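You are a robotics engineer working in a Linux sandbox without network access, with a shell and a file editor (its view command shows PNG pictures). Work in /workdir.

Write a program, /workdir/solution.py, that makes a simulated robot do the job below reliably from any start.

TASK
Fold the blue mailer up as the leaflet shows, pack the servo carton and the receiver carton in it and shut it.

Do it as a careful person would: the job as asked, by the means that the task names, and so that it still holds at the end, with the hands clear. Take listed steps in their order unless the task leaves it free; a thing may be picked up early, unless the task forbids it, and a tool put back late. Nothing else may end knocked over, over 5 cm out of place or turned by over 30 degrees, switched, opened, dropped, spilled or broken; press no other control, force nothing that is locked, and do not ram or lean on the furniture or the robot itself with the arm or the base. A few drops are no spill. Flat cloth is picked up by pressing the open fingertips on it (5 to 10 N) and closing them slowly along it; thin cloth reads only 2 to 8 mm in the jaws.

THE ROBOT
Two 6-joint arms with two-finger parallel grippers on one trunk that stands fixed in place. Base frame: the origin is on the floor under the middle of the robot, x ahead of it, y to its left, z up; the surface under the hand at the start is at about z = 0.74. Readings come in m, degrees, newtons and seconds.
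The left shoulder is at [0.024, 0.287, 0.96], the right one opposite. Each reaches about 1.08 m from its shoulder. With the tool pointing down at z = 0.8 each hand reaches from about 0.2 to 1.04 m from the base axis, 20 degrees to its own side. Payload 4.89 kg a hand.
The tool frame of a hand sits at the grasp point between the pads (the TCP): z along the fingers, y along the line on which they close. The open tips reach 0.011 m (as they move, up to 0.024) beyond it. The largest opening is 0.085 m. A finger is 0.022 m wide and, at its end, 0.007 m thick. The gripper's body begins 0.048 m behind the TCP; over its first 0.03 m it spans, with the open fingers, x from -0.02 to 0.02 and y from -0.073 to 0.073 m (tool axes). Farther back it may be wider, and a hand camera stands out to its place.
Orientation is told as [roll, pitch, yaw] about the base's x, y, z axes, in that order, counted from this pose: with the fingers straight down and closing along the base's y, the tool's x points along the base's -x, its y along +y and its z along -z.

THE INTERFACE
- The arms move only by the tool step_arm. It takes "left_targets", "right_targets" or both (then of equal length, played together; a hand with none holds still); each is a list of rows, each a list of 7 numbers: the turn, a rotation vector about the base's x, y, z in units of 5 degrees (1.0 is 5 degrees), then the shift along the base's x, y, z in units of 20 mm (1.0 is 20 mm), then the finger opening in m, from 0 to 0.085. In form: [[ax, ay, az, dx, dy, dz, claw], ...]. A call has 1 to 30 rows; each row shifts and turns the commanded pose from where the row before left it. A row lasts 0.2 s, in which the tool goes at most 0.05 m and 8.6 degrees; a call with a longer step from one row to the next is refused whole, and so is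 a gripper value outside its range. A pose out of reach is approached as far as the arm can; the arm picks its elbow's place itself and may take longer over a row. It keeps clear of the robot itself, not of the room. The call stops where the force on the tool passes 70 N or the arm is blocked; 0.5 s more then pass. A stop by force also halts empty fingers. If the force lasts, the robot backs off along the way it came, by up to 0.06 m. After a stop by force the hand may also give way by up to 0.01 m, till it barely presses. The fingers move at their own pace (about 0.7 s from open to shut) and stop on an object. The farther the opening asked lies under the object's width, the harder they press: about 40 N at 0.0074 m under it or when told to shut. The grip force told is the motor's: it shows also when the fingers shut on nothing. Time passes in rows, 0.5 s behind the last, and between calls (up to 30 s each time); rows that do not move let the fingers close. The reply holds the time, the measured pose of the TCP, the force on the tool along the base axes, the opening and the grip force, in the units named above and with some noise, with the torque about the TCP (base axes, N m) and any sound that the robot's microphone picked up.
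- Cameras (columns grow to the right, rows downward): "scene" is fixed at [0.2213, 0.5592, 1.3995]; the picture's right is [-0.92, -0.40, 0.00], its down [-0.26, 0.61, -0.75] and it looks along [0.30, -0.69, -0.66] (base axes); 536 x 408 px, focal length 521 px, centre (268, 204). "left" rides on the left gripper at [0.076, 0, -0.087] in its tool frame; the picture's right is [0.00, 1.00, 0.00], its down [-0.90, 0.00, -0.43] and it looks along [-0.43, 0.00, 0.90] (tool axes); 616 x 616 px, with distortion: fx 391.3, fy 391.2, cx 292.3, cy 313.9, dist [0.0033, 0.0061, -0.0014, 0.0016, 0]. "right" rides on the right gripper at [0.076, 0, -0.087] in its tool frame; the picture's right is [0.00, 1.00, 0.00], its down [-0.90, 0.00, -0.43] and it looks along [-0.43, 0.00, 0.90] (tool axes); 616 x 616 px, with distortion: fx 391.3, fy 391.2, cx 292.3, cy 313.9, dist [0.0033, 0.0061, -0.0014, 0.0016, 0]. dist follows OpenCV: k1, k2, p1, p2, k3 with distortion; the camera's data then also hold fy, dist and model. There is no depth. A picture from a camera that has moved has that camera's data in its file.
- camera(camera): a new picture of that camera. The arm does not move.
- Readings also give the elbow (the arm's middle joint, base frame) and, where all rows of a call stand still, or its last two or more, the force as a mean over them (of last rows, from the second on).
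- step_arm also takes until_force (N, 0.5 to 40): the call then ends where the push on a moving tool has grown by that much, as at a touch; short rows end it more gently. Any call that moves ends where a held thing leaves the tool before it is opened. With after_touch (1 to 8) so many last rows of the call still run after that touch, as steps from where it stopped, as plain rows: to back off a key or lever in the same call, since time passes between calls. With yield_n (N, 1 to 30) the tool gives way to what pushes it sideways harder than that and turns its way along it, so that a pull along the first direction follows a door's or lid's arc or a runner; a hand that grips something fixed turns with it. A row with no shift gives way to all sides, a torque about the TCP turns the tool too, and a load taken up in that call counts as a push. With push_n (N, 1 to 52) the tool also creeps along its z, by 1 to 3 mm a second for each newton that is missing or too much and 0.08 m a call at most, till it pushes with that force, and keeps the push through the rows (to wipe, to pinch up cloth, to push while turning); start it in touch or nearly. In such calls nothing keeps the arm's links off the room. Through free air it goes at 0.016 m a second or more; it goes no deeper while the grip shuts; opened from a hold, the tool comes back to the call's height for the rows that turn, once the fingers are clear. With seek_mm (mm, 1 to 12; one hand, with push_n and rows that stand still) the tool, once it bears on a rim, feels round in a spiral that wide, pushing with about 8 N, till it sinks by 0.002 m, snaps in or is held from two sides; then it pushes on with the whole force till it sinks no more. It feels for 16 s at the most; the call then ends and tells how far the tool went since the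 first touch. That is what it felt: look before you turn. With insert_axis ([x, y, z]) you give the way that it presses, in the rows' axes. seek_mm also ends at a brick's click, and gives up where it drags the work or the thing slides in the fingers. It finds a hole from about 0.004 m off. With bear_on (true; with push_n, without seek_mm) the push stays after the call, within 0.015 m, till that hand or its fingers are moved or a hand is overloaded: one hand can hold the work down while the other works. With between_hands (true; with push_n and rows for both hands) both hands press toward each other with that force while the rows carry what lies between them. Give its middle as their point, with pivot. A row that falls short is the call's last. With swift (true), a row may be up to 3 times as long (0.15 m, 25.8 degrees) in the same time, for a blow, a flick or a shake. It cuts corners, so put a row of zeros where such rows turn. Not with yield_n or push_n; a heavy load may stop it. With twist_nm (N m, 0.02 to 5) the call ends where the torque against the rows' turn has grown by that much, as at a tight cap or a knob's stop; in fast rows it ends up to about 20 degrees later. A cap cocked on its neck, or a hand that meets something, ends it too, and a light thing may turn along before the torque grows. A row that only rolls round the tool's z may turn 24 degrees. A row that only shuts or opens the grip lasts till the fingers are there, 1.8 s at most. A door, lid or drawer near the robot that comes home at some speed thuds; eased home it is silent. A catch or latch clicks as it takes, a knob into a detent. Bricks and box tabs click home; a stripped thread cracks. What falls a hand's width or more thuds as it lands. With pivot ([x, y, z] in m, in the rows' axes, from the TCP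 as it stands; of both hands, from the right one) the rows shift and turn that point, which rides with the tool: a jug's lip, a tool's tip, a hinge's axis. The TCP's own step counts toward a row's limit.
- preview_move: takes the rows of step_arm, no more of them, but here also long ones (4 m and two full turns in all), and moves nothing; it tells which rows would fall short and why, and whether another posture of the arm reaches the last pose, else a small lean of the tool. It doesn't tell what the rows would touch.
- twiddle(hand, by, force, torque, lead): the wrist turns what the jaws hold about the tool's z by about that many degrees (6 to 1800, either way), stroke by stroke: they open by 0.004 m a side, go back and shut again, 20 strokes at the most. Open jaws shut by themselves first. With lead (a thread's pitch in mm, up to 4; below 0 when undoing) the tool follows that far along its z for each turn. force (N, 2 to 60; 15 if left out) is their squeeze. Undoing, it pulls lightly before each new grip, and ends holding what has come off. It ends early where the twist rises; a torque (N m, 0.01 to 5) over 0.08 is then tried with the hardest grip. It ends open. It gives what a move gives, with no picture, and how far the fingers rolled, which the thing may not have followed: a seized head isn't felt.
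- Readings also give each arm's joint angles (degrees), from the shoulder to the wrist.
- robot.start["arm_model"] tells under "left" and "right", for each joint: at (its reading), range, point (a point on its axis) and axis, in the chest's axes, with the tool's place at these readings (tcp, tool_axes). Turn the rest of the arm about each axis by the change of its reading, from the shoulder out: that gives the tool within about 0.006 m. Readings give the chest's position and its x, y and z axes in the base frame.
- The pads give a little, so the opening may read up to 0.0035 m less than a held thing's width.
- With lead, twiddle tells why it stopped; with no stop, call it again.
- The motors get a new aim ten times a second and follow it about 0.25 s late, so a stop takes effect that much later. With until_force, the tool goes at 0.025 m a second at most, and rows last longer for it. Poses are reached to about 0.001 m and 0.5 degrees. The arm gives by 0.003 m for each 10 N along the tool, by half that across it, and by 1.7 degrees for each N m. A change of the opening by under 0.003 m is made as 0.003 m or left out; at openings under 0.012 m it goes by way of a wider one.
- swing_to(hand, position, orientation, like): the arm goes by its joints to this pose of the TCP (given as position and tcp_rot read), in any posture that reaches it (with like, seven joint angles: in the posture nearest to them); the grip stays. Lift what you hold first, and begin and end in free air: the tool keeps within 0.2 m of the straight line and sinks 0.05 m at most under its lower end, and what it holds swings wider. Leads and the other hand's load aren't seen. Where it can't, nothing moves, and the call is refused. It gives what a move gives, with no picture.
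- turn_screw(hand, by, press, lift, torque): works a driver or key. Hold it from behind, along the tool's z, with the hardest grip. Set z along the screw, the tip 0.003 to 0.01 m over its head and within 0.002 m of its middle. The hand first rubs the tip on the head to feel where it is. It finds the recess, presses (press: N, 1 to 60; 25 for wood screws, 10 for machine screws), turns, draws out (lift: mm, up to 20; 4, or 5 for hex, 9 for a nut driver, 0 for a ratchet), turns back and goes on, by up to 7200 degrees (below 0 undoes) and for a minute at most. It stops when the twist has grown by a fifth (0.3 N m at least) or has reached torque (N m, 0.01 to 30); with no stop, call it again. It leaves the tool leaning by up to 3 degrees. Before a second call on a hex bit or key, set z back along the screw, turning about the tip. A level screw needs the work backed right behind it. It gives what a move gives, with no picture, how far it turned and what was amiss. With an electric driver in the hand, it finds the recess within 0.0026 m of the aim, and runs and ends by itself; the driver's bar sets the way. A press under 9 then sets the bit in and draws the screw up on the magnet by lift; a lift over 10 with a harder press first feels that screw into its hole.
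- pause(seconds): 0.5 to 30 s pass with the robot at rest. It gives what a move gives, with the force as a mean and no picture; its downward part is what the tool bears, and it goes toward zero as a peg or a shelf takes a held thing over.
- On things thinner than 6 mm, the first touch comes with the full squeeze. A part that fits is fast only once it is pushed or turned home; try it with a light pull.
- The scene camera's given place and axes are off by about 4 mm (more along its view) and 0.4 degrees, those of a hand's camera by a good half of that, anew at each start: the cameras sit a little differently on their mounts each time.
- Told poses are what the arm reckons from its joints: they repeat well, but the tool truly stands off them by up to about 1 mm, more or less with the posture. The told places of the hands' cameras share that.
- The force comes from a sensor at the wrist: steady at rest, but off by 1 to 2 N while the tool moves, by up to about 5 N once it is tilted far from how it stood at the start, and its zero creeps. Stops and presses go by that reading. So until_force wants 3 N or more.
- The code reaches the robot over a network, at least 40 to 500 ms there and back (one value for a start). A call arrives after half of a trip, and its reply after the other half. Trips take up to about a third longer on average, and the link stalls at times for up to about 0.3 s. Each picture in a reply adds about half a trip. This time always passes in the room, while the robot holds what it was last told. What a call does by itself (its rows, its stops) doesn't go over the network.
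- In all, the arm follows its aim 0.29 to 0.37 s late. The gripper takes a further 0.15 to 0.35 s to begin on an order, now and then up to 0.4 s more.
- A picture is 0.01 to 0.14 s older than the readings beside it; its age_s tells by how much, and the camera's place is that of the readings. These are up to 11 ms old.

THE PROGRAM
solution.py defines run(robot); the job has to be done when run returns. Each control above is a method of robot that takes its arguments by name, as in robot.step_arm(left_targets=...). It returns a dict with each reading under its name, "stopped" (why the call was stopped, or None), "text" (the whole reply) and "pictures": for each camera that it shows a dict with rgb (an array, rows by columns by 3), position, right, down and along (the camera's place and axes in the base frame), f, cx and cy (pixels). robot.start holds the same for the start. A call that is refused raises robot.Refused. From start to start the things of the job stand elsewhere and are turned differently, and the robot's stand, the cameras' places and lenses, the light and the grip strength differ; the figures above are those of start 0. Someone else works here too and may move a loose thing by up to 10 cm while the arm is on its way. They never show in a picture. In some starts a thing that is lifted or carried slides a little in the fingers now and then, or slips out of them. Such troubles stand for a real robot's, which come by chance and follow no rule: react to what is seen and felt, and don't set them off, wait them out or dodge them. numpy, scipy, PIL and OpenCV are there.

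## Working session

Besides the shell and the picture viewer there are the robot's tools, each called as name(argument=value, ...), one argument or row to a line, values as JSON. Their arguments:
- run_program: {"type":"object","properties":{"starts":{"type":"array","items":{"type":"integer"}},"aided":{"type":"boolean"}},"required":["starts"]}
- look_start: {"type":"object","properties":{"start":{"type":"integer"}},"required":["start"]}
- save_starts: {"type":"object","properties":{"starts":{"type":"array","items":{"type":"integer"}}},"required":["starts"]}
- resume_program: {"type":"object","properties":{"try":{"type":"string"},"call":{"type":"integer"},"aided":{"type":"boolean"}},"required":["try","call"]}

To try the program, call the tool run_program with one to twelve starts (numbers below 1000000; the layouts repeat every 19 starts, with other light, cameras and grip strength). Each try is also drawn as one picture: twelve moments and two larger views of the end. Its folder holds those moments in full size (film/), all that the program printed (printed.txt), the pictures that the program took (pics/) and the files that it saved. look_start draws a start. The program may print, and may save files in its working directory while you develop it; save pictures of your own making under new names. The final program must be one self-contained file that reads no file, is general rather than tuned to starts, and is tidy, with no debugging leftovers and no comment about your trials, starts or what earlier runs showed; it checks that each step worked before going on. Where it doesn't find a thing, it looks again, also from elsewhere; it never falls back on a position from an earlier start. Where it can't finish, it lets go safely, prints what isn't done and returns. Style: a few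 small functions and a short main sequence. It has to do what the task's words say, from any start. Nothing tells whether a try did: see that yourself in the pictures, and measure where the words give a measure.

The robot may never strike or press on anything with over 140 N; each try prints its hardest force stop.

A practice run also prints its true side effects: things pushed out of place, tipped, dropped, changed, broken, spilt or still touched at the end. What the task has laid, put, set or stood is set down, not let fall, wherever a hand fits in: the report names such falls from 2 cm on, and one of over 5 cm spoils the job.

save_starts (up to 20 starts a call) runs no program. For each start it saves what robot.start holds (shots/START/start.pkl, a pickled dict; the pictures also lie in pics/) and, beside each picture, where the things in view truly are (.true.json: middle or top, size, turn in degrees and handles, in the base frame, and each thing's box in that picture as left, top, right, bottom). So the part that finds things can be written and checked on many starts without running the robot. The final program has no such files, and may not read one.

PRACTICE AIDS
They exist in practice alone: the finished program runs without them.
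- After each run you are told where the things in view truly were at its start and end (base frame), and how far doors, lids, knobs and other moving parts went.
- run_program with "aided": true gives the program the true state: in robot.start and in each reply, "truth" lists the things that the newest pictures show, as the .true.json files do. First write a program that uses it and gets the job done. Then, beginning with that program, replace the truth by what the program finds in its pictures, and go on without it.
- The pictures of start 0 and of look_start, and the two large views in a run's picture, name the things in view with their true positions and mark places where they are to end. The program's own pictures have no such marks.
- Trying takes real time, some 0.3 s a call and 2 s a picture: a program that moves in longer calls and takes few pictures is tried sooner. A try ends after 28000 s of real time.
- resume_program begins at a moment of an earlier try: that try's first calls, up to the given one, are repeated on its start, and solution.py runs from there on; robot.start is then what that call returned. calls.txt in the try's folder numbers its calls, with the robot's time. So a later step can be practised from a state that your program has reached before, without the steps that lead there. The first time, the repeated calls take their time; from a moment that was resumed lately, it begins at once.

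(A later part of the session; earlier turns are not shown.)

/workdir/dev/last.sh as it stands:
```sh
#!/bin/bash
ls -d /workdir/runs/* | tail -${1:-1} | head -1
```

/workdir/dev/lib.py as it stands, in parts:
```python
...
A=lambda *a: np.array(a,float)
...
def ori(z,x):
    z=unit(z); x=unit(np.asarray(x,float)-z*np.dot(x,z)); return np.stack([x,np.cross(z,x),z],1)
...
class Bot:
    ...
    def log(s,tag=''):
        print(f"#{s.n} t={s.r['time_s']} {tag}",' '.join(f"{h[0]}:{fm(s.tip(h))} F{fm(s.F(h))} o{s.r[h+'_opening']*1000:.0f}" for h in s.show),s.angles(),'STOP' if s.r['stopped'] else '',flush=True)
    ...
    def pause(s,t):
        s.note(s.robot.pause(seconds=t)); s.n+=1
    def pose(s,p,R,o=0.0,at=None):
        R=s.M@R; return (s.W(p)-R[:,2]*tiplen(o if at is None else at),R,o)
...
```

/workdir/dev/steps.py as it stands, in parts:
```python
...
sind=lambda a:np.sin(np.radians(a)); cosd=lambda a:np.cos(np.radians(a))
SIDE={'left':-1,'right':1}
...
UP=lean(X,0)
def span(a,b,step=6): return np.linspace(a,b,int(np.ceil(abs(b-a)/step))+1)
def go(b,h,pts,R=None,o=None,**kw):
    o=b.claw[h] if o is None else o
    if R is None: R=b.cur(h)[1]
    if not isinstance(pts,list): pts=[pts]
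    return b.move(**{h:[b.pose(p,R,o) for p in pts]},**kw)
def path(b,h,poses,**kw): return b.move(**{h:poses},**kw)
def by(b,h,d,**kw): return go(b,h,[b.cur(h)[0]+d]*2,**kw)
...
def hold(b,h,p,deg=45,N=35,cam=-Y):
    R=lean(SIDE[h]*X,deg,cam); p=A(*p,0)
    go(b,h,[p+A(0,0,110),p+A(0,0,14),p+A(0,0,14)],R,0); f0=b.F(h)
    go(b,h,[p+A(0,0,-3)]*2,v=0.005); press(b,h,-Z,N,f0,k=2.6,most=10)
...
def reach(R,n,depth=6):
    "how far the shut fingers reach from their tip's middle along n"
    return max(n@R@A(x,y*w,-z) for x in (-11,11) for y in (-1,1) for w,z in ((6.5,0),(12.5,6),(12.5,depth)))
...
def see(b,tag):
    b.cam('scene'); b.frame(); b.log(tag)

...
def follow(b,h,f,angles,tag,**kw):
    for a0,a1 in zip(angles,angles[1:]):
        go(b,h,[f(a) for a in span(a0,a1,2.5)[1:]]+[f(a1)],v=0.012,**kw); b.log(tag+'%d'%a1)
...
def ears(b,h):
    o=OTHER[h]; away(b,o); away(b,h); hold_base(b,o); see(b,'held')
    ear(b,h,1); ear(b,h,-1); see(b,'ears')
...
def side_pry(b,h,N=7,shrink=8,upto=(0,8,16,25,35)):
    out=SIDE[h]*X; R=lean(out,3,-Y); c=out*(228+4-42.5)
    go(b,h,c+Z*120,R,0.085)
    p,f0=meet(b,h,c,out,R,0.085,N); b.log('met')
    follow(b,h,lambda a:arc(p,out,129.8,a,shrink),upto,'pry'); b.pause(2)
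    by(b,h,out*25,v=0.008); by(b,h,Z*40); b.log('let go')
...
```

```bash
cd /workdir; d=$(sh dev/last.sh); echo $d; cat $d/log.txt; tail -2 $d/calls.txt
```

```text
/workdir/runs/030_start1
#1 t=237.6 start l:(-20.3,-11.6,8.0) F(1.3,-4.5,34.7) o0 F=78 B=76 lid=8 Rfe=87 Rbe=85 |M0,0,1 y-89 t0 
#7 t=253.8 held l:(-300.1,-21.8,206.3) F(-0.9,1.1,-0.3) o0 F=78 B=76 lid=8 Rfe=87 Rbe=85 |M0,0,1 y-89 t0 
#9 t=261.7 ear45 l:(-128.6,41.0,20.6) F(-1.0,1.4,0.9) o0 F=78 B=89 lid=8 Lbe=43 Rfe=87 Rbe=85 |M0,0,1 y-89 t0 
#10 t=264.3 ear100 l:(-96.4,21.3,19.0) F(-0.7,-0.3,0.1) o0 F=78 B=88 lid=8 Lbe=95 Rfe=87 Rbe=85 |M0,0,1 y-89 t0 
#11 t=266.9 ear155 l:(-70.1,31.7,14.3) F(-0.8,-1.4,1.1) o0 F=78 B=78 lid=8 Lbe=146 Rfe=87 Rbe=85 |M0,1,1 y-89 t0 
#14 t=280.5 ear done l:(-168.8,30.1,79.1) F(-0.1,-0.4,0.2) o0 F=78 B=76 lid=8 Lbe=86 Rfe=87 Rbe=85 |M-1,1,1 y-89 t0 
#16 t=286.6 ear45 l:(-127.7,-40.7,19.9) F(-1.1,-2.1,0.4) o0 F=83 B=76 lid=8 Lfe=44 Lbe=86 Rfe=87 Rbe=85 |M-1,1,1 y-89 t0 
#17 t=289.2 ear100 l:(-97.3,-21.8,19.1) F(-2.2,-0.6,0.8) o0 F=83 B=76 lid=8 Lfe=94 Lbe=86 Rfe=87 Rbe=85 |M-1,1,1 y-89 t0 
#18 t=291.9 ear155 l:(-70.1,-30.7,14.2) F(-1.1,0.8,0.3) o0 F=80 B=76 lid=8 Lfe=152 Lbe=86 Rfe=87 Rbe=85 |M-1,1,1 y-89 t0 
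#21 t=303.7 ear done l:(-167.8,-30.1,80.0) F(-0.3,0.1,0.0) o0 F=78 B=76 lid=8 Lfe=89 Lbe=86 Rfe=87 Rbe=85 |M-1,1,1 y-89 t0 
#22 t=303.7 ears l:(-166.8,-31.2,80.0) F(-0.3,0.1,0.0) o0 F=78 B=76 lid=8 Lfe=89 Lbe=86 Rfe=87 Rbe=85 |M0,0,1 y-89 t0 
#27 t=313.1 met l:(-184.9,-0.5,2.2) F(-7.4,0.7,1.2) o85 F=78 B=76 lid=8 Lfe=89 Lbe=86 Rfe=87 Rbe=85 |M0,0,1 y-89 t0 
#28 t=314.9 pry8 l:(-183.3,-0.7,19.4) F(-7.0,0.9,-0.3) o85 F=78 B=76 lid=8 Lfe=89 Lbe=86 Lout=2 Ltop=6 Lin=6 Rfe=87 Rbe=85 |M0,0,1 y-89 t0 
#29 t=316.8 pry16 l:(-177.2,-0.8,36.7) F(-6.2,1.4,1.0) o86 F=78 B=76 lid=8 Lfe=89 Lbe=86 Lout=3 Ltop=13 Lin=13 Rfe=87 Rbe=85 |M1,-0,1 y-89 t0 
#30 t=318.6 pry25 l:(-165.1,-0.7,53.3) F(-4.9,0.9,0.9) o85 F=78 B=76 lid=8 Lfe=89 Lbe=86 Lout=4 Ltop=28 Lin=16 Rfe=87 Rbe=85 |M1,-0,1 y-89 t0 
#31 t=320.4 pry35 l:(-153.8,-0.8,71.2) F(-3.2,0.6,-0.2) o85 F=78 B=76 lid=8 Lfe=89 Lbe=86 Lout=12 Ltop=31 Lin=15 Rfe=87 Rbe=85 |M1,-0,1 y-89 t0 
#34 t=327.3 let go l:(-179.1,-0.6,111.6) F(-0.9,0.9,-0.3) o85 F=78 B=76 lid=8 Lfe=89 Lbe=86 Ltop=12 Lin=2 Rfe=87 Rbe=85 |M1,1,1 y-89 t0 
#35 t=327.3 end l:(-180.1,-1.6,111.6) F(-0.9,0.9,-0.3) o85 F=78 B=76 lid=8 Lfe=89 Lbe=86 Ltop=12 Lin=2 Rfe=87 Rbe=85 |M0,0,1 y-89 t0 
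127 327.3 s step_arm
128 327.5 s camera
```

```bash
cd /workdir; cat >> dev/steps.py <<'E'
def roll(b,h):
    s=SIDE[h]; y=-6
    def back(x,z,o=60):
        "back of the inner finger at x, its tip at z"
        return b.pose(A(s*(x+12.5+o/2),y,z),UP,o/1000)
    def pad(x,z,o): return b.pose(A(s*(x+o/2),y,z),UP,o/1000)
    def up(a):
        return back(98.2+129.5*cosd(a)+1.5*sind(a),max(3,1.5+129.5*sind(a)-np.interp(a,(7,90),(14,26))))
    path(b,h,[back(240,60),back(240,3),back(232,3)]); b.log('low')
    for a0,a1 in ((7,30),(30,60),(60,90)):
        path(b,h,[up(a) for a in span(a0,a1,4)]+[up(a1)],v=0.012); b.log('up%d'%a1)
    for P in ([back(85,102),back(70,98)],[pad(70,87,60),pad(60,76,60)],[pad(56,66,60)],[pad(56,50,54)],[pad(62,34,44)],[pad(72,22,30)],[pad(82,18,19)],[pad(91,18,8)]):
        path(b,h,P+[P[-1]],v=0.008); b.log('over')
    b.pause(1); b.log('pinched')
    path(b,h,[pad(80,18,30)]*3); by(b,h,Z*80); see(b,'rolled')
E
cat > solution.py <<'E'
import sys; sys.path.insert(0,'/workdir/dev')
from steps import *
def run(robot):
    b=Bot(robot); b.verbose=False; b.show=('left',); see(b,'start')
    roll(b,'left')
E
```

```text
(no output)
```

resume_program(
  try="030_start1",
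  call=128,
  aided=true,
)

```text
start 1: the program ran to its end; ended at 358 s after 17 calls; force stops 0; side effects: spares box is still touched; picture: runs/031_start1/film.png
truly, at the start (base frame, m): blue mailer middle [0.58, -0.047, 0.741], turned -93.0 degrees; servo carton middle [0.626, 0.366, 0.749], turned -173.0 degrees; blue mailer inside top [0.584, -0.047, 0.743], turned -93.0 degrees; receiver carton middle [0.716, -0.247, 0.748], turned 23.0 degrees; blue mailer right inner wall middle [0.568, -0.245, 0.741], turned to 0.0 degrees (shut 90.0, open 0.0); blue mailer right wall top middle [0.57, -0.211, 0.741], turned to 0.0 degrees (shut 90.0, open 0.0); blue mailer right outer wall middle [0.572, -0.176, 0.741], turned to -0.0 degrees (shut 90.0, open 0.0); blue mailer right back ear middle [0.66, -0.172, 0.741], turned to 0.0 degrees (shut 90.0, open 0.0); blue mailer right front ear middle [0.487, -0.161, 0.741], turned to -0.0 degrees (shut 90.0, open 0.0); blue mailer left inner wall middle [0.592, 0.152, 0.741], turned to 0.0 degrees (shut 90.0, open 0.0); blue mailer right lid wing middle [0.748, -0.167, 0.741], turned to 0.0 degrees (shut 90.0, open 0.0); blue mailer left wall top middle [0.59, 0.118, 0.741], turned to 0.0 degrees (shut 90.0, open 0.0); blue mailer back wall middle [0.668, -0.052, 0.741], turned to -0.0 degrees (shut 90.0, open 0.0); blue mailer left outer wall middle [0.588, 0.083, 0.741], turned to -0.0 degrees (shut 90.0, open 0.0); blue mailer front wall middle [0.493, -0.041, 0.741], turned to 0.0 degrees (shut 90.0, open 0.0); blue mailer left front ear middle [0.501, 0.078, 0.741], turned to -0.0 degrees (shut 90.0, open 0.0)
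truly, at the end (base frame, m): blue mailer middle [0.562, 0.022, 0.741], turned -89.0 degrees; servo carton middle [0.626, 0.366, 0.749], turned -173.0 degrees; blue mailer inside top [0.566, 0.023, 0.743], turned -89.0 degrees; blue mailer front wall middle [0.499, 0.021, 0.772], turned to 78.2 degrees (shut 90.0, open 0.0); blue mailer right front ear middle [0.526, -0.075, 0.776], turned to 86.8 degrees (shut 90.0, open 0.0); blue mailer back wall middle [0.626, 0.024, 0.772], turned to 75.9 degrees (shut 90.0, open 0.0); blue mailer right back ear middle [0.603, -0.074, 0.777], turned to 85.0 degrees (shut 90.0, open 0.0); blue mailer left lid wing middle [0.637, 0.134, 0.858], turned to 0.8 degrees (shut 90.0, open 0.0); blue mailer left front ear middle [0.522, 0.117, 0.776], turned to 89.4 degrees (shut 90.0, open 0.0); blue mailer left back ear middle [0.599, 0.12, 0.777], turned to 85.4 degrees (shut 90.0, open 0.0); blue mailer right outer wall middle [0.564, -0.107, 0.742], turned to 0.1 degrees (shut 90.0, open 0.0); blue mailer left outer wall middle [0.559, 0.152, 0.742], turned to 0.5 degrees (shut 90.0, open 0.0); blue mailer lid middle [0.64, 0.024, 0.857], turned to 7.9 degrees (shut 90.0, open 0.0); blue mailer left wall top middle [0.558, 0.187, 0.743], turned to 11.4 degrees (shut 90.0, open 0.0); blue mailer right lid wing middle [0.642, -0.086, 0.858], turned to 0.1 degrees (shut 90.0, open 0.0); blue mailer left inner wall middle [0.558, 0.221, 0.751], turned to 1.9 degrees (shut 90.0, open 0.0)
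truly, parts that move: blue mailer right inner wall turns from 90 (shut) to 0 (open) degrees: 0 at the start, 0 to 0 on the way, -0 at the end; blue mailer right wall top turns from 90 (shut) to 0 (open) degrees: 0 at the start, 0 to 0 on the way, -0 at the end; blue mailer right outer wall turns from 90 (shut) to 0 (open) degrees: -0 at the start, -0 to 0.1 on the way, 0.1 at the end; blue mailer right back ear turns from 90 (shut) to 0 (open) degrees: 0 at the start, 0 to 85.1 on the way, 85 at the end; blue mailer right front ear turns from 90 (shut) to 0 (open) degrees: -0 at the start, -0 to 86.9 on the way, 86.8 at the end; blue mailer left inner wall turns from 90 (shut) to 0 (open) degrees: 0 at the start, 0 to 15.5 on the way, 1.9 at the end; blue mailer right lid wing turns from 90 (shut) to 0 (open) degrees: 0 at the start, 0 to 0.1 on the way, 0.1 at the end; blue mailer left wall top turns from 90 (shut) to 0 (open) degrees: 0 at the start, 0 to 30.9 on the way, 11.4 at the end
```

```bash
cd /workdir; d=$(sh dev/last.sh); echo $d; cat $d/log.txt; tail -2 $d/calls.txt
```

```text
/workdir/runs/031_start1
#1 t=327.5 start l:(-180.2,-1.7,111.7) F(-0.9,0.8,-0.4) o85 F=78 B=76 lid=8 Lfe=89 Lbe=86 Ltop=12 Lin=2 Rfe=87 Rbe=85 |M0,0,1 y-89 t0 
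#2 t=330.1 low l:(-274.1,-6.3,3.1) F(-0.8,0.4,-0.3) o60 F=78 B=76 lid=8 Lfe=89 Lbe=86 Ltop=12 Lin=2 Rfe=87 Rbe=85 |M0,0,1 y-89 t0 
#3 t=332.7 up30 l:(-253.5,-6.0,49.2) F(-2.3,0.9,-0.6) o60 F=78 B=76 lid=8 Lfe=89 Lbe=86 Lout=10 Ltop=24 Lin=10 Rfe=87 Rbe=85 |M0,0,1 y-89 t0 
#4 t=335.6 up60 l:(-206.3,-6.5,92.2) F(-1.3,0.0,-0.4) o60 F=78 B=76 lid=8 Lfe=89 Lbe=86 Ltop=11 Lin=2 Rfe=87 Rbe=85 |M0,0,1 y-89 t0 
#5 t=338.4 up90 l:(-141.4,-7.3,104.8) F(-0.9,0.2,0.0) o60 F=78 B=76 lid=8 Lfe=89 Lbe=86 Ltop=11 Lin=2 Rfe=87 Rbe=85 |M0,0,1 y-89 t0 
#6 t=340.2 over l:(-112.6,-6.9,98.2) F(-1.8,0.0,-0.5) o60 F=78 B=76 lid=8 Lfe=89 Lbe=86 Ltop=11 Lin=2 Rfe=87 Rbe=85 |M0,0,1 y-89 t0 
#7 t=343.1 over l:(-89.8,-6.5,75.3) F(-0.1,0.3,0.4) o60 F=78 B=76 lid=8 Lfe=89 Lbe=86 Ltop=11 Lin=2 Rfe=87 Rbe=85 |M0,0,1 y-89 t0 
#8 t=345.5 over l:(-86.1,-6.2,65.6) F(-1.4,0.5,0.5) o60 F=78 B=76 lid=8 Lfe=89 Lbe=86 Ltop=11 Lin=2 Rfe=87 Rbe=85 |M0,0,1 y-89 t0 
#9 t=346.9 over l:(-82.4,-6.5,49.8) F(-1.6,0.7,0.4) o54 F=78 B=76 lid=8 Lfe=89 Lbe=86 Ltop=11 Lin=2 Rfe=87 Rbe=85 |M0,0,1 y-89 t0 
#10 t=348.4 over l:(-83.8,-6.3,33.8) F(-0.3,0.0,0.1) o44 F=78 B=76 lid=8 Lfe=89 Lbe=86 Ltop=11 Lin=2 Rfe=87 Rbe=85 |M0,0,1 y-89 t0 
#11 t=349.8 over l:(-86.8,-6.4,21.8) F(-0.5,0.3,0.7) o30 F=78 B=76 lid=8 Lfe=89 Lbe=86 Ltop=11 Lin=2 Rfe=87 Rbe=85 |M0,0,1 y-89 t0 
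#12 t=351.0 over l:(-90.9,-6.3,18.1) F(-0.5,1.1,0.0) o19 F=78 B=76 lid=8 Lfe=89 Lbe=86 Ltop=11 Lin=2 Rfe=87 Rbe=85 |M0,0,1 y-89 t0 
#13 t=352.2 over l:(-94.5,-6.3,17.9) F(-0.3,-0.3,-0.1) o8 F=78 B=76 lid=8 Lfe=89 Lbe=86 Ltop=11 Lin=2 Rfe=87 Rbe=85 |M0,0,1 y-89 t0 
#14 t=354.0 pinched l:(-94.5,-6.3,17.8) F(-0.2,-0.4,-0.2) o8 F=78 B=76 lid=8 Lfe=89 Lbe=86 Ltop=11 Lin=2 Rfe=87 Rbe=85 |M0,0,1 y-89 t0 
#17 t=357.4 rolled l:(-94.8,-6.9,97.8) F(0.0,1.2,-0.6) o30 F=78 B=76 lid=8 Lfe=89 Lbe=85 Ltop=11 Rfe=87 Rbe=85 |M0,0,1 y-89 t0 
144 357.4 s step_arm
145 357.6 s camera
```

```bash
cd /workdir; python - <<'E'
s=open('dev/steps.py').read()
s=s.replace("""        return back(98.2+129.5*cosd(a)+1.5*sind(a),max(3,1.5+129.5*sind(a)-np.interp(a,(7,90),(14,26))))""",
"""        r=np.interp(a,(7,30),(129,121))
        return back(98.2+r*cosd(a)+1.5*sind(a),max(3,1.5+r*sind(a)-np.interp(a,(7,30,60),(14,15,20))))""")
s=s.replace("for a0,a1 in ((7,30),(30,60),(60,90)):","for a0,a1 in ((7,20),(20,35),(35,60),(60,90)):")
s=s.replace("([back(85,102),back(70,98)],","([back(85,100)],[back(70,96)],")
open('dev/steps.py','w').write(s)
E
```

```text
(no output)
```

resume_program(
  try="030_start1",
  call=128,
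  aided=true,
)

```text
start 1: the program ran to its end; ended at 361 s after 19 calls; force stops 0; side effects: spares box is still touched; picture: runs/032_start1/film.png
truly, at the start (base frame, m): blue mailer middle [0.58, -0.047, 0.741], turned -93.0 degrees; servo carton middle [0.626, 0.366, 0.749], turned -173.0 degrees; blue mailer inside top [0.584, -0.047, 0.743], turned -93.0 degrees; receiver carton middle [0.716, -0.247, 0.748], turned 23.0 degrees; blue mailer right inner wall middle [0.568, -0.245, 0.741], turned to 0.0 degrees (shut 90.0, open 0.0); blue mailer right wall top middle [0.57, -0.211, 0.741], turned to 0.0 degrees (shut 90.0, open 0.0); blue mailer right outer wall middle [0.572, -0.176, 0.741], turned to -0.0 degrees (shut 90.0, open 0.0); blue mailer right back ear middle [0.66, -0.172, 0.741], turned to 0.0 degrees (shut 90.0, open 0.0); blue mailer right front ear middle [0.487, -0.161, 0.741], turned to -0.0 degrees (shut 90.0, open 0.0); blue mailer left inner wall middle [0.592, 0.152, 0.741], turned to 0.0 degrees (shut 90.0, open 0.0); blue mailer right lid wing middle [0.748, -0.167, 0.741], turned to 0.0 degrees (shut 90.0, open 0.0); blue mailer left wall top middle [0.59, 0.118, 0.741], turned to 0.0 degrees (shut 90.0, open 0.0); blue mailer back wall middle [0.668, -0.052, 0.741], turned to -0.0 degrees (shut 90.0, open 0.0); blue mailer left outer wall middle [0.588, 0.083, 0.741], turned to -0.0 degrees (shut 90.0, open 0.0); blue mailer front wall middle [0.493, -0.041, 0.741], turned to 0.0 degrees (shut 90.0, open 0.0); blue mailer left front ear middle [0.501, 0.078, 0.741], turned to -0.0 degrees (shut 90.0, open 0.0)
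truly, at the end (base frame, m): blue mailer middle [0.562, 0.03, 0.741], turned -89.0 degrees; servo carton middle [0.626, 0.366, 0.749], turned -173.0 degrees; blue mailer inside top [0.566, 0.03, 0.743], turned -89.0 degrees; blue mailer left inner wall middle [0.561, 0.14, 0.81], turned to 67.8 degrees (shut 90.0, open 0.0); blue mailer right front ear middle [0.526, -0.067, 0.776], turned to 86.7 degrees (shut 90.0, open 0.0); blue mailer front wall middle [0.5, 0.029, 0.772], turned to 80.0 degrees (shut 90.0, open 0.0); blue mailer right back ear middle [0.601, -0.067, 0.776], turned to 84.9 degrees (shut 90.0, open 0.0); blue mailer left lid wing middle [0.631, 0.141, 0.859], turned to 0.8 degrees (shut 90.0, open 0.0); blue mailer left wall top middle [0.561, 0.168, 0.794], turned to 36.9 degrees (shut 90.0, open 0.0); blue mailer back wall middle [0.625, 0.031, 0.773], turned to 79.4 degrees (shut 90.0, open 0.0); blue mailer left front ear middle [0.524, 0.125, 0.776], turned to 89.0 degrees (shut 90.0, open 0.0); blue mailer right outer wall middle [0.564, -0.1, 0.742], turned to 0.1 degrees (shut 90.0, open 0.0); blue mailer left back ear middle [0.598, 0.127, 0.776], turned to 85.5 degrees (shut 90.0, open 0.0); blue mailer left outer wall middle [0.561, 0.148, 0.766], turned to 51.1 degrees (shut 90.0, open 0.0); blue mailer lid middle [0.633, 0.031, 0.858], turned to 7.8 degrees (shut 90.0, open 0.0); blue mailer tuck flap middle [0.637, 0.031, 0.941], turned to 1.2 degrees (shut 90.0, open 0.0)
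truly, parts that move: blue mailer right inner wall turns from 90 (shut) to 0 (open) degrees: 0 at the start, 0 to 0 on the way, 0 at the end; blue mailer right wall top turns from 90 (shut) to 0 (open) degrees: 0 at the start, 0 to 0 on the way, 0 at the end; blue mailer right outer wall turns from 90 (shut) to 0 (open) degrees: -0 at the start, -0 to 0.1 on the way, 0.1 at the end; blue mailer right back ear turns from 90 (shut) to 0 (open) degrees: 0 at the start, 0 to 85 on the way, 84.9 at the end; blue mailer right front ear turns from 90 (shut) to 0 (open) degrees: -0 at the start, -0 to 86.8 on the way, 86.7 at the end; blue mailer left inner wall turns from 90 (shut) to 0 (open) degrees: 0 at the start, 0 to 116.7 on the way, 67.8 at the end; blue mailer right lid wing turns from 90 (shut) to 0 (open) degrees: 0 at the start, 0 to 0 on the way, 0 at the end; blue mailer left wall top turns from 90 (shut) to 0 (open) degrees: 0 at the start, 0 to 70.5 on the way, 36.9 at the end
```

```bash
cd /workdir; d=$(sh dev/last.sh); echo $d; cat $d/log.txt; tail -2 $d/calls.txt
```

```text
/workdir/runs/032_start1
#1 t=327.5 start l:(-180.2,-1.7,111.7) F(-0.9,0.8,-0.4) o85 F=78 B=76 lid=8 Lfe=89 Lbe=86 Ltop=12 Lin=2 Rfe=87 Rbe=85 |M0,0,1 y-89 t0 
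#2 t=330.1 low l:(-273.5,-6.1,2.5) F(-0.8,0.1,-0.2) o60 F=78 B=76 lid=8 Lfe=89 Lbe=86 Ltop=12 Lin=2 Rfe=87 Rbe=85 |M0,0,1 y-89 t0 
#3 t=332.3 up20 l:(-258.7,-6.2,29.3) F(-3.8,-0.2,0.0) o60 F=78 B=76 lid=8 Lfe=89 Lbe=86 Lout=2 Ltop=26 Lin=11 Rfe=87 Rbe=85 |M0,0,1 y-89 t0 
#4 t=334.4 up35 l:(-240.1,-6.3,55.2) F(-2.7,0.9,0.3) o60 F=78 B=76 lid=8 Lfe=89 Lbe=86 Lout=10 Ltop=36 Lin=15 Rfe=87 Rbe=85 |M0,0,1 y-89 t0 
#5 t=337.0 up60 l:(-202.0,-6.2,86.2) F(-2.5,-0.4,0.0) o60 F=78 B=76 lid=8 Lfe=89 Lbe=86 Lout=29 Ltop=44 Lin=16 Rfe=87 Rbe=85 |M0,0,1 y-89 t0 
#6 t=339.8 up90 l:(-141.9,-6.5,102.9) F(-2.0,1.0,0.8) o60 F=78 B=76 lid=8 Lfe=89 Lbe=86 Lout=61 Ltop=47 Lin=14 Rfe=87 Rbe=85 |M0,0,1 y-89 t0 
#7 t=341.3 over l:(-127.1,-6.2,100.6) F(-2.1,-0.3,0.3) o60 F=78 B=76 lid=8 Lfe=89 Lbe=86 Lout=68 Ltop=49 Lin=14 Rfe=87 Rbe=85 |M0,0,1 y-89 t0 
#8 t=342.8 over l:(-112.2,-6.6,96.1) F(-1.4,0.7,1.1) o60 F=78 B=76 lid=8 Lfe=89 Lbe=86 Lout=76 Ltop=51 Lin=14 Rfe=87 Rbe=85 |M0,0,1 y-89 t0 
#9 t=344.6 over l:(-89.9,-6.4,76.1) F(-2.0,1.5,1.8) o60 F=78 B=76 lid=8 Lfe=89 Lbe=89 Lout=86 Ltop=69 Lin=15 Rfe=87 Rbe=85 |M0,0,1 y-89 t0 
#10 t=346.2 over l:(-85.3,-6.3,67.0) F(-1.6,0.5,2.5) o60 F=78 B=76 lid=8 Lfe=91 Lbe=94 Lout=88 Ltop=70 Lin=24 Rfe=87 Rbe=85 |M0,0,1 y-89 t0 
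#11 t=347.7 over l:(-82.3,-6.2,51.6) F(-1.5,-0.5,3.3) o55 F=78 B=76 lid=8 Lfe=94 Lbe=96 Lout=90 Ltop=61 Lin=54 Rfe=87 Rbe=85 |M0,0,1 y-89 t0 
#12 t=349.1 over l:(-83.1,-5.9,35.2) F(-0.1,0.1,3.1) o45 F=78 B=76 lid=8 Lfe=90 Lbe=91 Lout=89 Ltop=56 Lin=81 Rfe=87 Rbe=85 |M0,0,1 y-89 t0 
   >> ['stopped in row 3 (left hand): the held thing left the tool; the commanded pose is now the measured one']
#13 t=351.2 over l:(-85.0,-5.8,25.8) F(-0.5,-1.1,2.5) o31 F=78 B=77 lid=8 Lfe=89 Lbe=89 Lout=89 Ltop=49 Lin=102 Rfe=87 Rbe=85 |M-1,0,1 y-89 t0 STOP
#14 t=353.4 over l:(-88.8,-5.8,24.2) F(4.6,-4.2,15.3) o23 F=78 B=78 lid=8 Lfe=89 Lbe=89 Lout=90 Ltop=49 Lin=112 Rfe=87 Rbe=85 |M-1,0,1 y-89 t0 
#15 t=354.7 over l:(-92.5,-5.5,22.2) F(5.9,-1.0,9.4) o19 F=79 B=78 lid=8 Lfe=90 Lbe=89 Lout=90 Ltop=51 Lin=116 Rfe=87 Rbe=85 |M-2,0,1 y-89 t0 
#16 t=356.4 pinched l:(-93.3,-5.3,21.8) F(3.4,0.1,7.8) o17 F=80 B=79 lid=8 Lfe=90 Lbe=90 Lout=90 Ltop=53 Lin=116 Rfe=87 Rbe=85 |M-2,0,1 y-89 t0 
#19 t=360.3 rolled l:(-87.0,-5.8,97.7) F(0.0,0.9,-0.4) o30 F=80 B=79 lid=8 Lfe=89 Lbe=86 Lout=51 Ltop=37 Lin=68 Rfe=87 Rbe=85 |M0,0,1 y-89 t0 
146 360.3 s step_arm
147 360.5 s camera
```

```bash
cd /workdir; cat > solution.py <<'E'
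import sys; sys.path.insert(0,'/workdir/dev')
from steps import *
def run(robot):
    b=Bot(robot); b.verbose=False; b.show=('right',); see(b,'start')
    h='right'
    def f(a):
        d=A(0,-cosd(a),sind(a)); n=A(0,sind(a),cosd(a))
        c=A(-25,-56.5,1.5)-1.5*n+(62.5*d-Z*14 if a<90 else 50*d)
        return c-Y*11
    go(b,h,[A(0,-60,290),A(-25,-130,130),f(40)],UP,0)
    follow(b,h,f,(40,120,140,145,150,155,160,165),"front"); b.pause(6); b.log(); go(b,h,[f(a) for a in span(165,80)]+[f(80)],v=0.012); b.log('rest')
    b.pause(20); b.log('20 s later')
    follow(b,h,f,(80,165),"again"); b.pause(20); b.log(); go(b,h,[f(a) for a in span(165,80)]+[f(80)],v=0.012); b.log('rest')
    b.pause(20); b.log('20 s later')
E
```

```text
(no output)
```

resume_program(
  try="028_start1",
  call=64,
  aided=true,
)

```text
start 1: the program ran to its end; ended at 253 s after 18 calls; force stops 0; side effects: spares box left side is still touched; picture: runs/033_start1/film.png
truly, at the start (base frame, m): blue mailer middle [0.58, -0.047, 0.741], turned -93.0 degrees; servo carton middle [0.626, 0.366, 0.749], turned -173.0 degrees; blue mailer inside top [0.584, -0.047, 0.743], turned -93.0 degrees; receiver carton middle [0.716, -0.247, 0.748], turned 23.0 degrees; blue mailer right inner wall middle [0.568, -0.245, 0.741], turned to 0.0 degrees (shut 90.0, open 0.0); blue mailer right wall top middle [0.57, -0.211, 0.741], turned to 0.0 degrees (shut 90.0, open 0.0); blue mailer right outer wall middle [0.572, -0.176, 0.741], turned to -0.0 degrees (shut 90.0, open 0.0); blue mailer right back ear middle [0.66, -0.172, 0.741], turned to 0.0 degrees (shut 90.0, open 0.0); blue mailer right front ear middle [0.487, -0.161, 0.741], turned to -0.0 degrees (shut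 90.0, open 0.0); blue mailer left inner wall middle [0.592, 0.152, 0.741], turned to 0.0 degrees (shut 90.0, open 0.0); blue mailer right lid wing middle [0.748, -0.167, 0.741], turned to 0.0 degrees (shut 90.0, open 0.0); blue mailer left wall top middle [0.59, 0.118, 0.741], turned to 0.0 degrees (shut 90.0, open 0.0); blue mailer back wall middle [0.668, -0.052, 0.741], turned to -0.0 degrees (shut 90.0, open 0.0); blue mailer left outer wall middle [0.588, 0.083, 0.741], turned to -0.0 degrees (shut 90.0, open 0.0); blue mailer front wall middle [0.493, -0.041, 0.741], turned to 0.0 degrees (shut 90.0, open 0.0); blue mailer left front ear middle [0.501, 0.078, 0.741], turned to -0.0 degrees (shut 90.0, open 0.0)
truly, at the end (base frame, m): blue mailer middle [0.561, 0.022, 0.742], turned -88.0 degrees; servo carton middle [0.626, 0.366, 0.749], turned -173.0 degrees; blue mailer inside top [0.565, 0.022, 0.743], turned -88.0 degrees; receiver carton middle [0.716, -0.247, 0.748], turned 23.0 degrees; blue mailer left wall top middle [0.556, 0.187, 0.741], turned to 1.8 degrees (shut 90.0, open 0.0); blue mailer left outer wall middle [0.557, 0.152, 0.741], turned to -0.2 degrees (shut 90.0, open 0.0); blue mailer left inner wall middle [0.556, 0.221, 0.742], turned to -0.0 degrees (shut 90.0, open 0.0); blue mailer front wall middle [0.508, 0.021, 0.773], turned to 95.9 degrees (shut 90.0, open 0.0); blue mailer left front ear middle [0.489, 0.134, 0.773], turned to -39.8 degrees (shut 90.0, open 0.0); blue mailer left back ear middle [0.62, 0.144, 0.771], turned to -1.1 degrees (shut 90.0, open 0.0); blue mailer left lid wing middle [0.626, 0.134, 0.859], turned to 0.9 degrees (shut 90.0, open 0.0); blue mailer right front ear middle [0.495, -0.094, 0.773],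 turned to -39.8 degrees (shut 90.0, open 0.0); blue mailer back wall middle [0.623, 0.024, 0.773], turned to 80.6 degrees (shut 90.0, open 0.0); blue mailer lid middle [0.629, 0.024, 0.859], turned to 8.1 degrees (shut 90.0, open 0.0); blue mailer right outer wall middle [0.565, -0.108, 0.742], turned to 0.0 degrees (shut 90.0, open 0.0); blue mailer tuck flap middle [0.63, 0.024, 0.941], turned to 1.3 degrees (shut 90.0, open 0.0)
truly, parts that move: blue mailer right inner wall turns from 90 (shut) to 0 (open) degrees: 0 at the start, 0 to 0 on the way, 0 at the end; blue mailer right wall top turns from 90 (shut) to 0 (open) degrees: 0 at the start, 0 to 0 on the way, -0 at the end; blue mailer right outer wall turns from 90 (shut) to 0 (open) degrees: -0 at the start, -0 to 0.2 on the way, 0 at the end; blue mailer right back ear turns from 90 (shut) to 0 (open) degrees: 0 at the start, -1.2 to 0.1 on the way, -1.1 at the end; blue mailer right front ear turns from 90 (shut) to 0 (open) degrees: -0 at the start, -70 to -0 on the way, -39.8 at the end; blue mailer left inner wall turns from 90 (shut) to 0 (open) degrees: 0 at the start, 0 to 0 on the way, -0 at the end; blue mailer right lid wing turns from 90 (shut) to 0 (open) degrees: 0 at the start, 0 to 0.1 on the way, 0.1 at the end; blue mailer left wall top turns from 90 (shut) to 0 (open) degrees: 0 at the start, 0 to 1.8 on the way, 1.8 at the end
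```

```bash
cd /workdir; d=$(sh dev/last.sh); echo $d; cat $d/log.txt; tail -2 $d/calls.txt
```

```text
/workdir/runs/033_start1
#1 t=144.7 start r:(10.4,139.6,262.1) F(0.3,-0.2,-0.8) o0 F=50 B=81 lid=8 tuck=2 Ltop=2 |M0,0,2 y-89 t0 
#4 t=157.6 front120 r:(-24.3,-44.0,45.1) F(-0.9,-3.3,1.0) o0 F=119 B=81 lid=8 tuck=2 Ltop=2 |M-1,1,2 y-89 t0 
#5 t=160.2 front140 r:(-24.0,-30.5,36.2) F(-0.9,-4.1,3.7) o0 F=137 B=81 lid=8 Lfe=-3 Ltop=2 Rfe=-2 |M-1,1,2 y-89 t0 
#6 t=161.7 front145 r:(-23.9,-28.6,33.8) F(0.3,-5.6,6.7) o0 F=140 B=81 lid=8 Lfe=-7 Ltop=2 Rfe=-7 |M-1,1,2 y-89 t0 
#7 t=163.1 front150 r:(-24.1,-26.2,31.6) F(1.3,-9.4,10.1) o0 F=144 B=81 lid=8 Lfe=-14 Ltop=2 Rfe=-14 |M-1,1,1 y-89 t0 
#8 t=164.5 front155 r:(-24.1,-24.3,29.4) F(1.4,-9.8,13.7) o0 F=147 B=81 lid=8 Lfe=-22 Ltop=2 Rfe=-22 |M-1,1,1 y-89 t0 
#9 t=166.0 front160 r:(-24.2,-22.5,27.1) F(3.0,-12.1,18.4) o0 F=150 B=81 lid=8 Lfe=-30 Ltop=2 Rfe=-30 |M-1,2,1 y-89 t0 
#10 t=167.4 front165 r:(-24.3,-21.1,24.7) F(3.7,-12.8,21.4) o0 F=153 B=81 lid=8 Lfe=-41 Ltop=2 Rfe=-41 |M-1,2,1 y-89 t0 
#11 t=174.1  r:(-24.3,-18.4,19.7) F(0.4,-2.9,8.3) o0 F=160 B=81 lid=8 Lfe=-69 Ltop=2 Rfe=-69 |M-1,2,1 y-89 t0 
#12 t=178.3 rest r:(-24.0,-78.8,48.2) F(0.4,0.7,0.0) o0 F=95 B=81 lid=8 Lfe=-37 Ltop=2 Rfe=-37 |M-1,2,2 y-89 t0 
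#13 t=199.0 20 s later r:(-24.0,-78.7,48.1) F(0.3,0.6,0.1) o0 F=95 B=81 lid=8 Lfe=-37 Ltop=2 Rfe=-37 |M-1,2,2 y-89 t0 
#15 t=207.7 again165 r:(-23.1,-20.1,20.2) F(1.9,-7.8,11.4) o0 F=158 B=81 lid=8 Lfe=-61 Ltop=2 Rfe=-61 |M-1,2,1 y-89 t0 
#16 t=228.4  r:(-23.0,-19.0,18.6) F(0.5,-4.2,8.4) o0 F=160 B=81 lid=8 Lfe=-70 Ltop=2 Rfe=-70 |M-1,3,2 y-88 t0 
#17 t=232.6 rest r:(-22.7,-79.3,48.3) F(0.2,0.3,0.0) o0 F=96 B=81 lid=8 Lfe=-40 Ltop=2 Rfe=-40 |M-1,3,2 y-88 t0 
#18 t=253.3 20 s later r:(-22.6,-79.2,48.1) F(0.1,0.3,0.0) o0 F=96 B=81 lid=8 Lfe=-40 Ltop=2 Rfe=-40 |M-1,3,2 y-88 t0 
81 232.6 s step_arm
82 253.3 s pause
```

```bash
cd /workdir; cat >> dev/steps.py <<'E'
def back_wall(b,over=156):
    h='right'; hold(b,'left',(-140,-20)); see(b,'held')
    def at(a,r,drop=0): return A(-15,56.5+11,1.5-drop)+r*A(0,cosd(a),sind(a))+1.5*A(0,sind(a),-cosd(a))
    def f(a):
        inset=np.interp(a,(40,90,165),(32,23,18))
        return at(a,228,inset) if a<90 else at(a,228-inset)
    go(b,h,[A(150,-50,290),A(150,260,240),f(40)+A(0,15,50),f(40)],UP,0)
    follow(b,h,f,(40,135),'back')
    go(b,h,at(135,50),v=0.015); b.log('slid')
    follow(b,h,lambda a:at(a,50),(135,over),'press'); b.pause(6); b.log()
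    go(b,h,[at(a,50) for a in span(over,135)]+[f(a) for a in span(135,78,4)],v=0.015); by(b,h,Z*70); see(b,'back wall')
def front_wall(b,over=156):
    h='right'
    def f(a):
        d=A(0,-cosd(a),sind(a)); n=A(0,sind(a),cosd(a))
        c=A(-25,-56.5,1.5)-1.5*n+(62.5*d-Z*14 if a<90 else 50*d)
        return c-Y*11
    go(b,h,[A(0,-60,290),A(-25,-130,130),f(40)],UP,0)
    follow(b,h,f,(40,over),"front"); b.pause(6); b.log(); go(b,h,[f(a) for a in span(over,75)],v=0.012); by(b,h,Z*80); see(b,'front wall')
def ear(b,h,sy,over=155):
    s=SIDE[h]
    def f(a,z):
        d=A(s*cosd(a),-sy*sind(a),0); n=A(-s*sind(a),-sy*cosd(a),0)
        tilt=np.interp(a,(0,155),(10,-20 if sy>0 else 0))*sy
        R=ori(-(s*X*sind(50)+Z*cosd(50)+Y*np.tan(np.radians(tilt))),-Y)
        c=A(s*95,sy*56.5,z)+34*d
        return b.pose(c-n*(1.5+reach(R,n)),R,0)
    g=lambda a:f(a,np.interp(a,(70,155),(26,18)))
    p,R,o=g(-40); path(b,h,[(p+A(0,0,0.1)+b.M@X*s*0.08,R,0),(p+b.M@X*s*0.04,R,0),(p,R,0)])
    for a0,a1 in ((-40,90),(90,over)): path(b,h,[g(a) for a in span(a0,a1,8)]+[g(a1)],v=0.012); b.log('ear%d'%a1)
    b.pause(6)
    for a0,a1 in ((over,120),(120,65)): path(b,h,[f(a,np.interp(a,(100,155),(14,18))) for a in span(a0,a1,8)],v=0.012); b.log('back%d'%a1)
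    by(b,h,s*X*50+Z*60); b.log('ear done')
E
cat > solution.py <<'E'
import sys; sys.path.insert(0,'/workdir/dev')
from steps import *
def run(robot):
    b=Bot(robot); b.verbose=False; b.show=('right',); see(b,'start')
    back_wall(b); front_wall(b); ears(b,'right'); b.show=('left',); ears(b,'left'); side_pry(b,'left'); roll(b,'left')
E
```

```text
(no output)
```

resume_program(
  try="028_start1",
  call=49,
  aided=true,
)

```text
start 1: the program ran to its end; ended at 363 s after 98 calls; force stops 0; side effects: spares box is still touched; picture: runs/034_start1/film.png
truly, at the start (base frame, m): blue mailer middle [0.58, -0.047, 0.741], turned -93.0 degrees; servo carton middle [0.626, 0.366, 0.749], turned -173.0 degrees; blue mailer inside top [0.584, -0.047, 0.743], turned -93.0 degrees; receiver carton middle [0.716, -0.247, 0.748], turned 23.0 degrees; blue mailer right inner wall middle [0.568, -0.245, 0.741], turned to 0.0 degrees (shut 90.0, open 0.0); blue mailer right wall top middle [0.57, -0.211, 0.741], turned to 0.0 degrees (shut 90.0, open 0.0); blue mailer right outer wall middle [0.572, -0.176, 0.741], turned to -0.0 degrees (shut 90.0, open 0.0); blue mailer right back ear middle [0.66, -0.172, 0.741], turned to 0.0 degrees (shut 90.0, open 0.0); blue mailer right front ear middle [0.487, -0.161, 0.741], turned to -0.0 degrees (shut 90.0, open 0.0); blue mailer left inner wall middle [0.592, 0.152, 0.741], turned to 0.0 degrees (shut 90.0, open 0.0); blue mailer right lid wing middle [0.748, -0.167, 0.741], turned to 0.0 degrees (shut 90.0, open 0.0); blue mailer left wall top middle [0.59, 0.118, 0.741], turned to 0.0 degrees (shut 90.0, open 0.0); blue mailer back wall middle [0.668, -0.052, 0.741], turned to -0.0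 degrees (shut 90.0, open 0.0); blue mailer left outer wall middle [0.588, 0.083, 0.741], turned to -0.0 degrees (shut 90.0, open 0.0); blue mailer front wall middle [0.493, -0.041, 0.741], turned to 0.0 degrees (shut 90.0, open 0.0); blue mailer left front ear middle [0.501, 0.078, 0.741], turned to -0.0 degrees (shut 90.0, open 0.0)
truly, at the end (base frame, m): blue mailer middle [0.564, 0.023, 0.741], turned -88.0 degrees; servo carton middle [0.626, 0.366, 0.749], turned -173.0 degrees; blue mailer inside top [0.568, 0.023, 0.743], turned -88.0 degrees; blue mailer left inner wall middle [0.561, 0.133, 0.811], turned to 60.5 degrees (shut 90.0, open 0.0); blue mailer front wall middle [0.504, 0.022, 0.772], turned to 82.4 degrees (shut 90.0, open 0.0); blue mailer right front ear middle [0.531, -0.074, 0.775], turned to 86.7 degrees (shut 90.0, open 0.0); blue mailer back wall middle [0.625, 0.025, 0.773], turned to 82.3 degrees (shut 90.0, open 0.0); blue mailer right back ear middle [0.603, -0.072, 0.775], turned to 85.6 degrees (shut 90.0, open 0.0); blue mailer left lid wing middle [0.632, 0.136, 0.859], turned to 0.8 degrees (shut 90.0, open 0.0); blue mailer left wall top middle [0.56, 0.161, 0.794], turned to 42.4 degrees (shut 90.0, open 0.0); blue mailer left front ear middle [0.526, 0.118, 0.775], turned to 87.7 degrees (shut 90.0, open 0.0); blue mailer left back ear middle [0.597, 0.121, 0.775], turned to 85.5 degrees (shut 90.0, open 0.0); blue mailer left outer wall middle [0.56, 0.142, 0.766], turned to 50.9 degrees (shut 90.0, open 0.0); blue mailer right outer wall middle [0.568, -0.107, 0.742], turned to 0.1 degrees (shut 90.0, open 0.0); blue mailer lid middle [0.636, 0.026, 0.858], turned to 0.8 degrees (shut 90.0, open 0.0); blue mailer tuck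 flap middle [0.645, 0.026, 0.941], turned to 0.9 degrees (shut 90.0, open 0.0)
truly, parts that move: blue mailer right inner wall turns from 90 (shut) to 0 (open) degrees: 0 at the start, 0 to 0 on the way, -0 at the end; blue mailer right wall top turns from 90 (shut) to 0 (open) degrees: 0 at the start, 0 to 0 on the way, 0 at the end; blue mailer right outer wall turns from 90 (shut) to 0 (open) degrees: -0 at the start, -0 to 0.2 on the way, 0.1 at the end; blue mailer right back ear turns from 90 (shut) to 0 (open) degrees: 0 at the start, -26.7 to 85.6 on the way, 85.6 at the end; blue mailer right front ear turns from 90 (shut) to 0 (open) degrees: -0 at the start, -28 to 147.3 on the way, 86.7 at the end; blue mailer left inner wall turns from 90 (shut) to 0 (open) degrees: 0 at the start, 0 to 110.6 on the way, 60.5 at the end; blue mailer right lid wing turns from 90 (shut) to 0 (open) degrees: 0 at the start, 0 to 0.1 on the way, 0.1 at the end; blue mailer left wall top turns from 90 (shut) to 0 (open) degrees: 0 at the start, 0 to 78 on the way, 42.4 at the end
```

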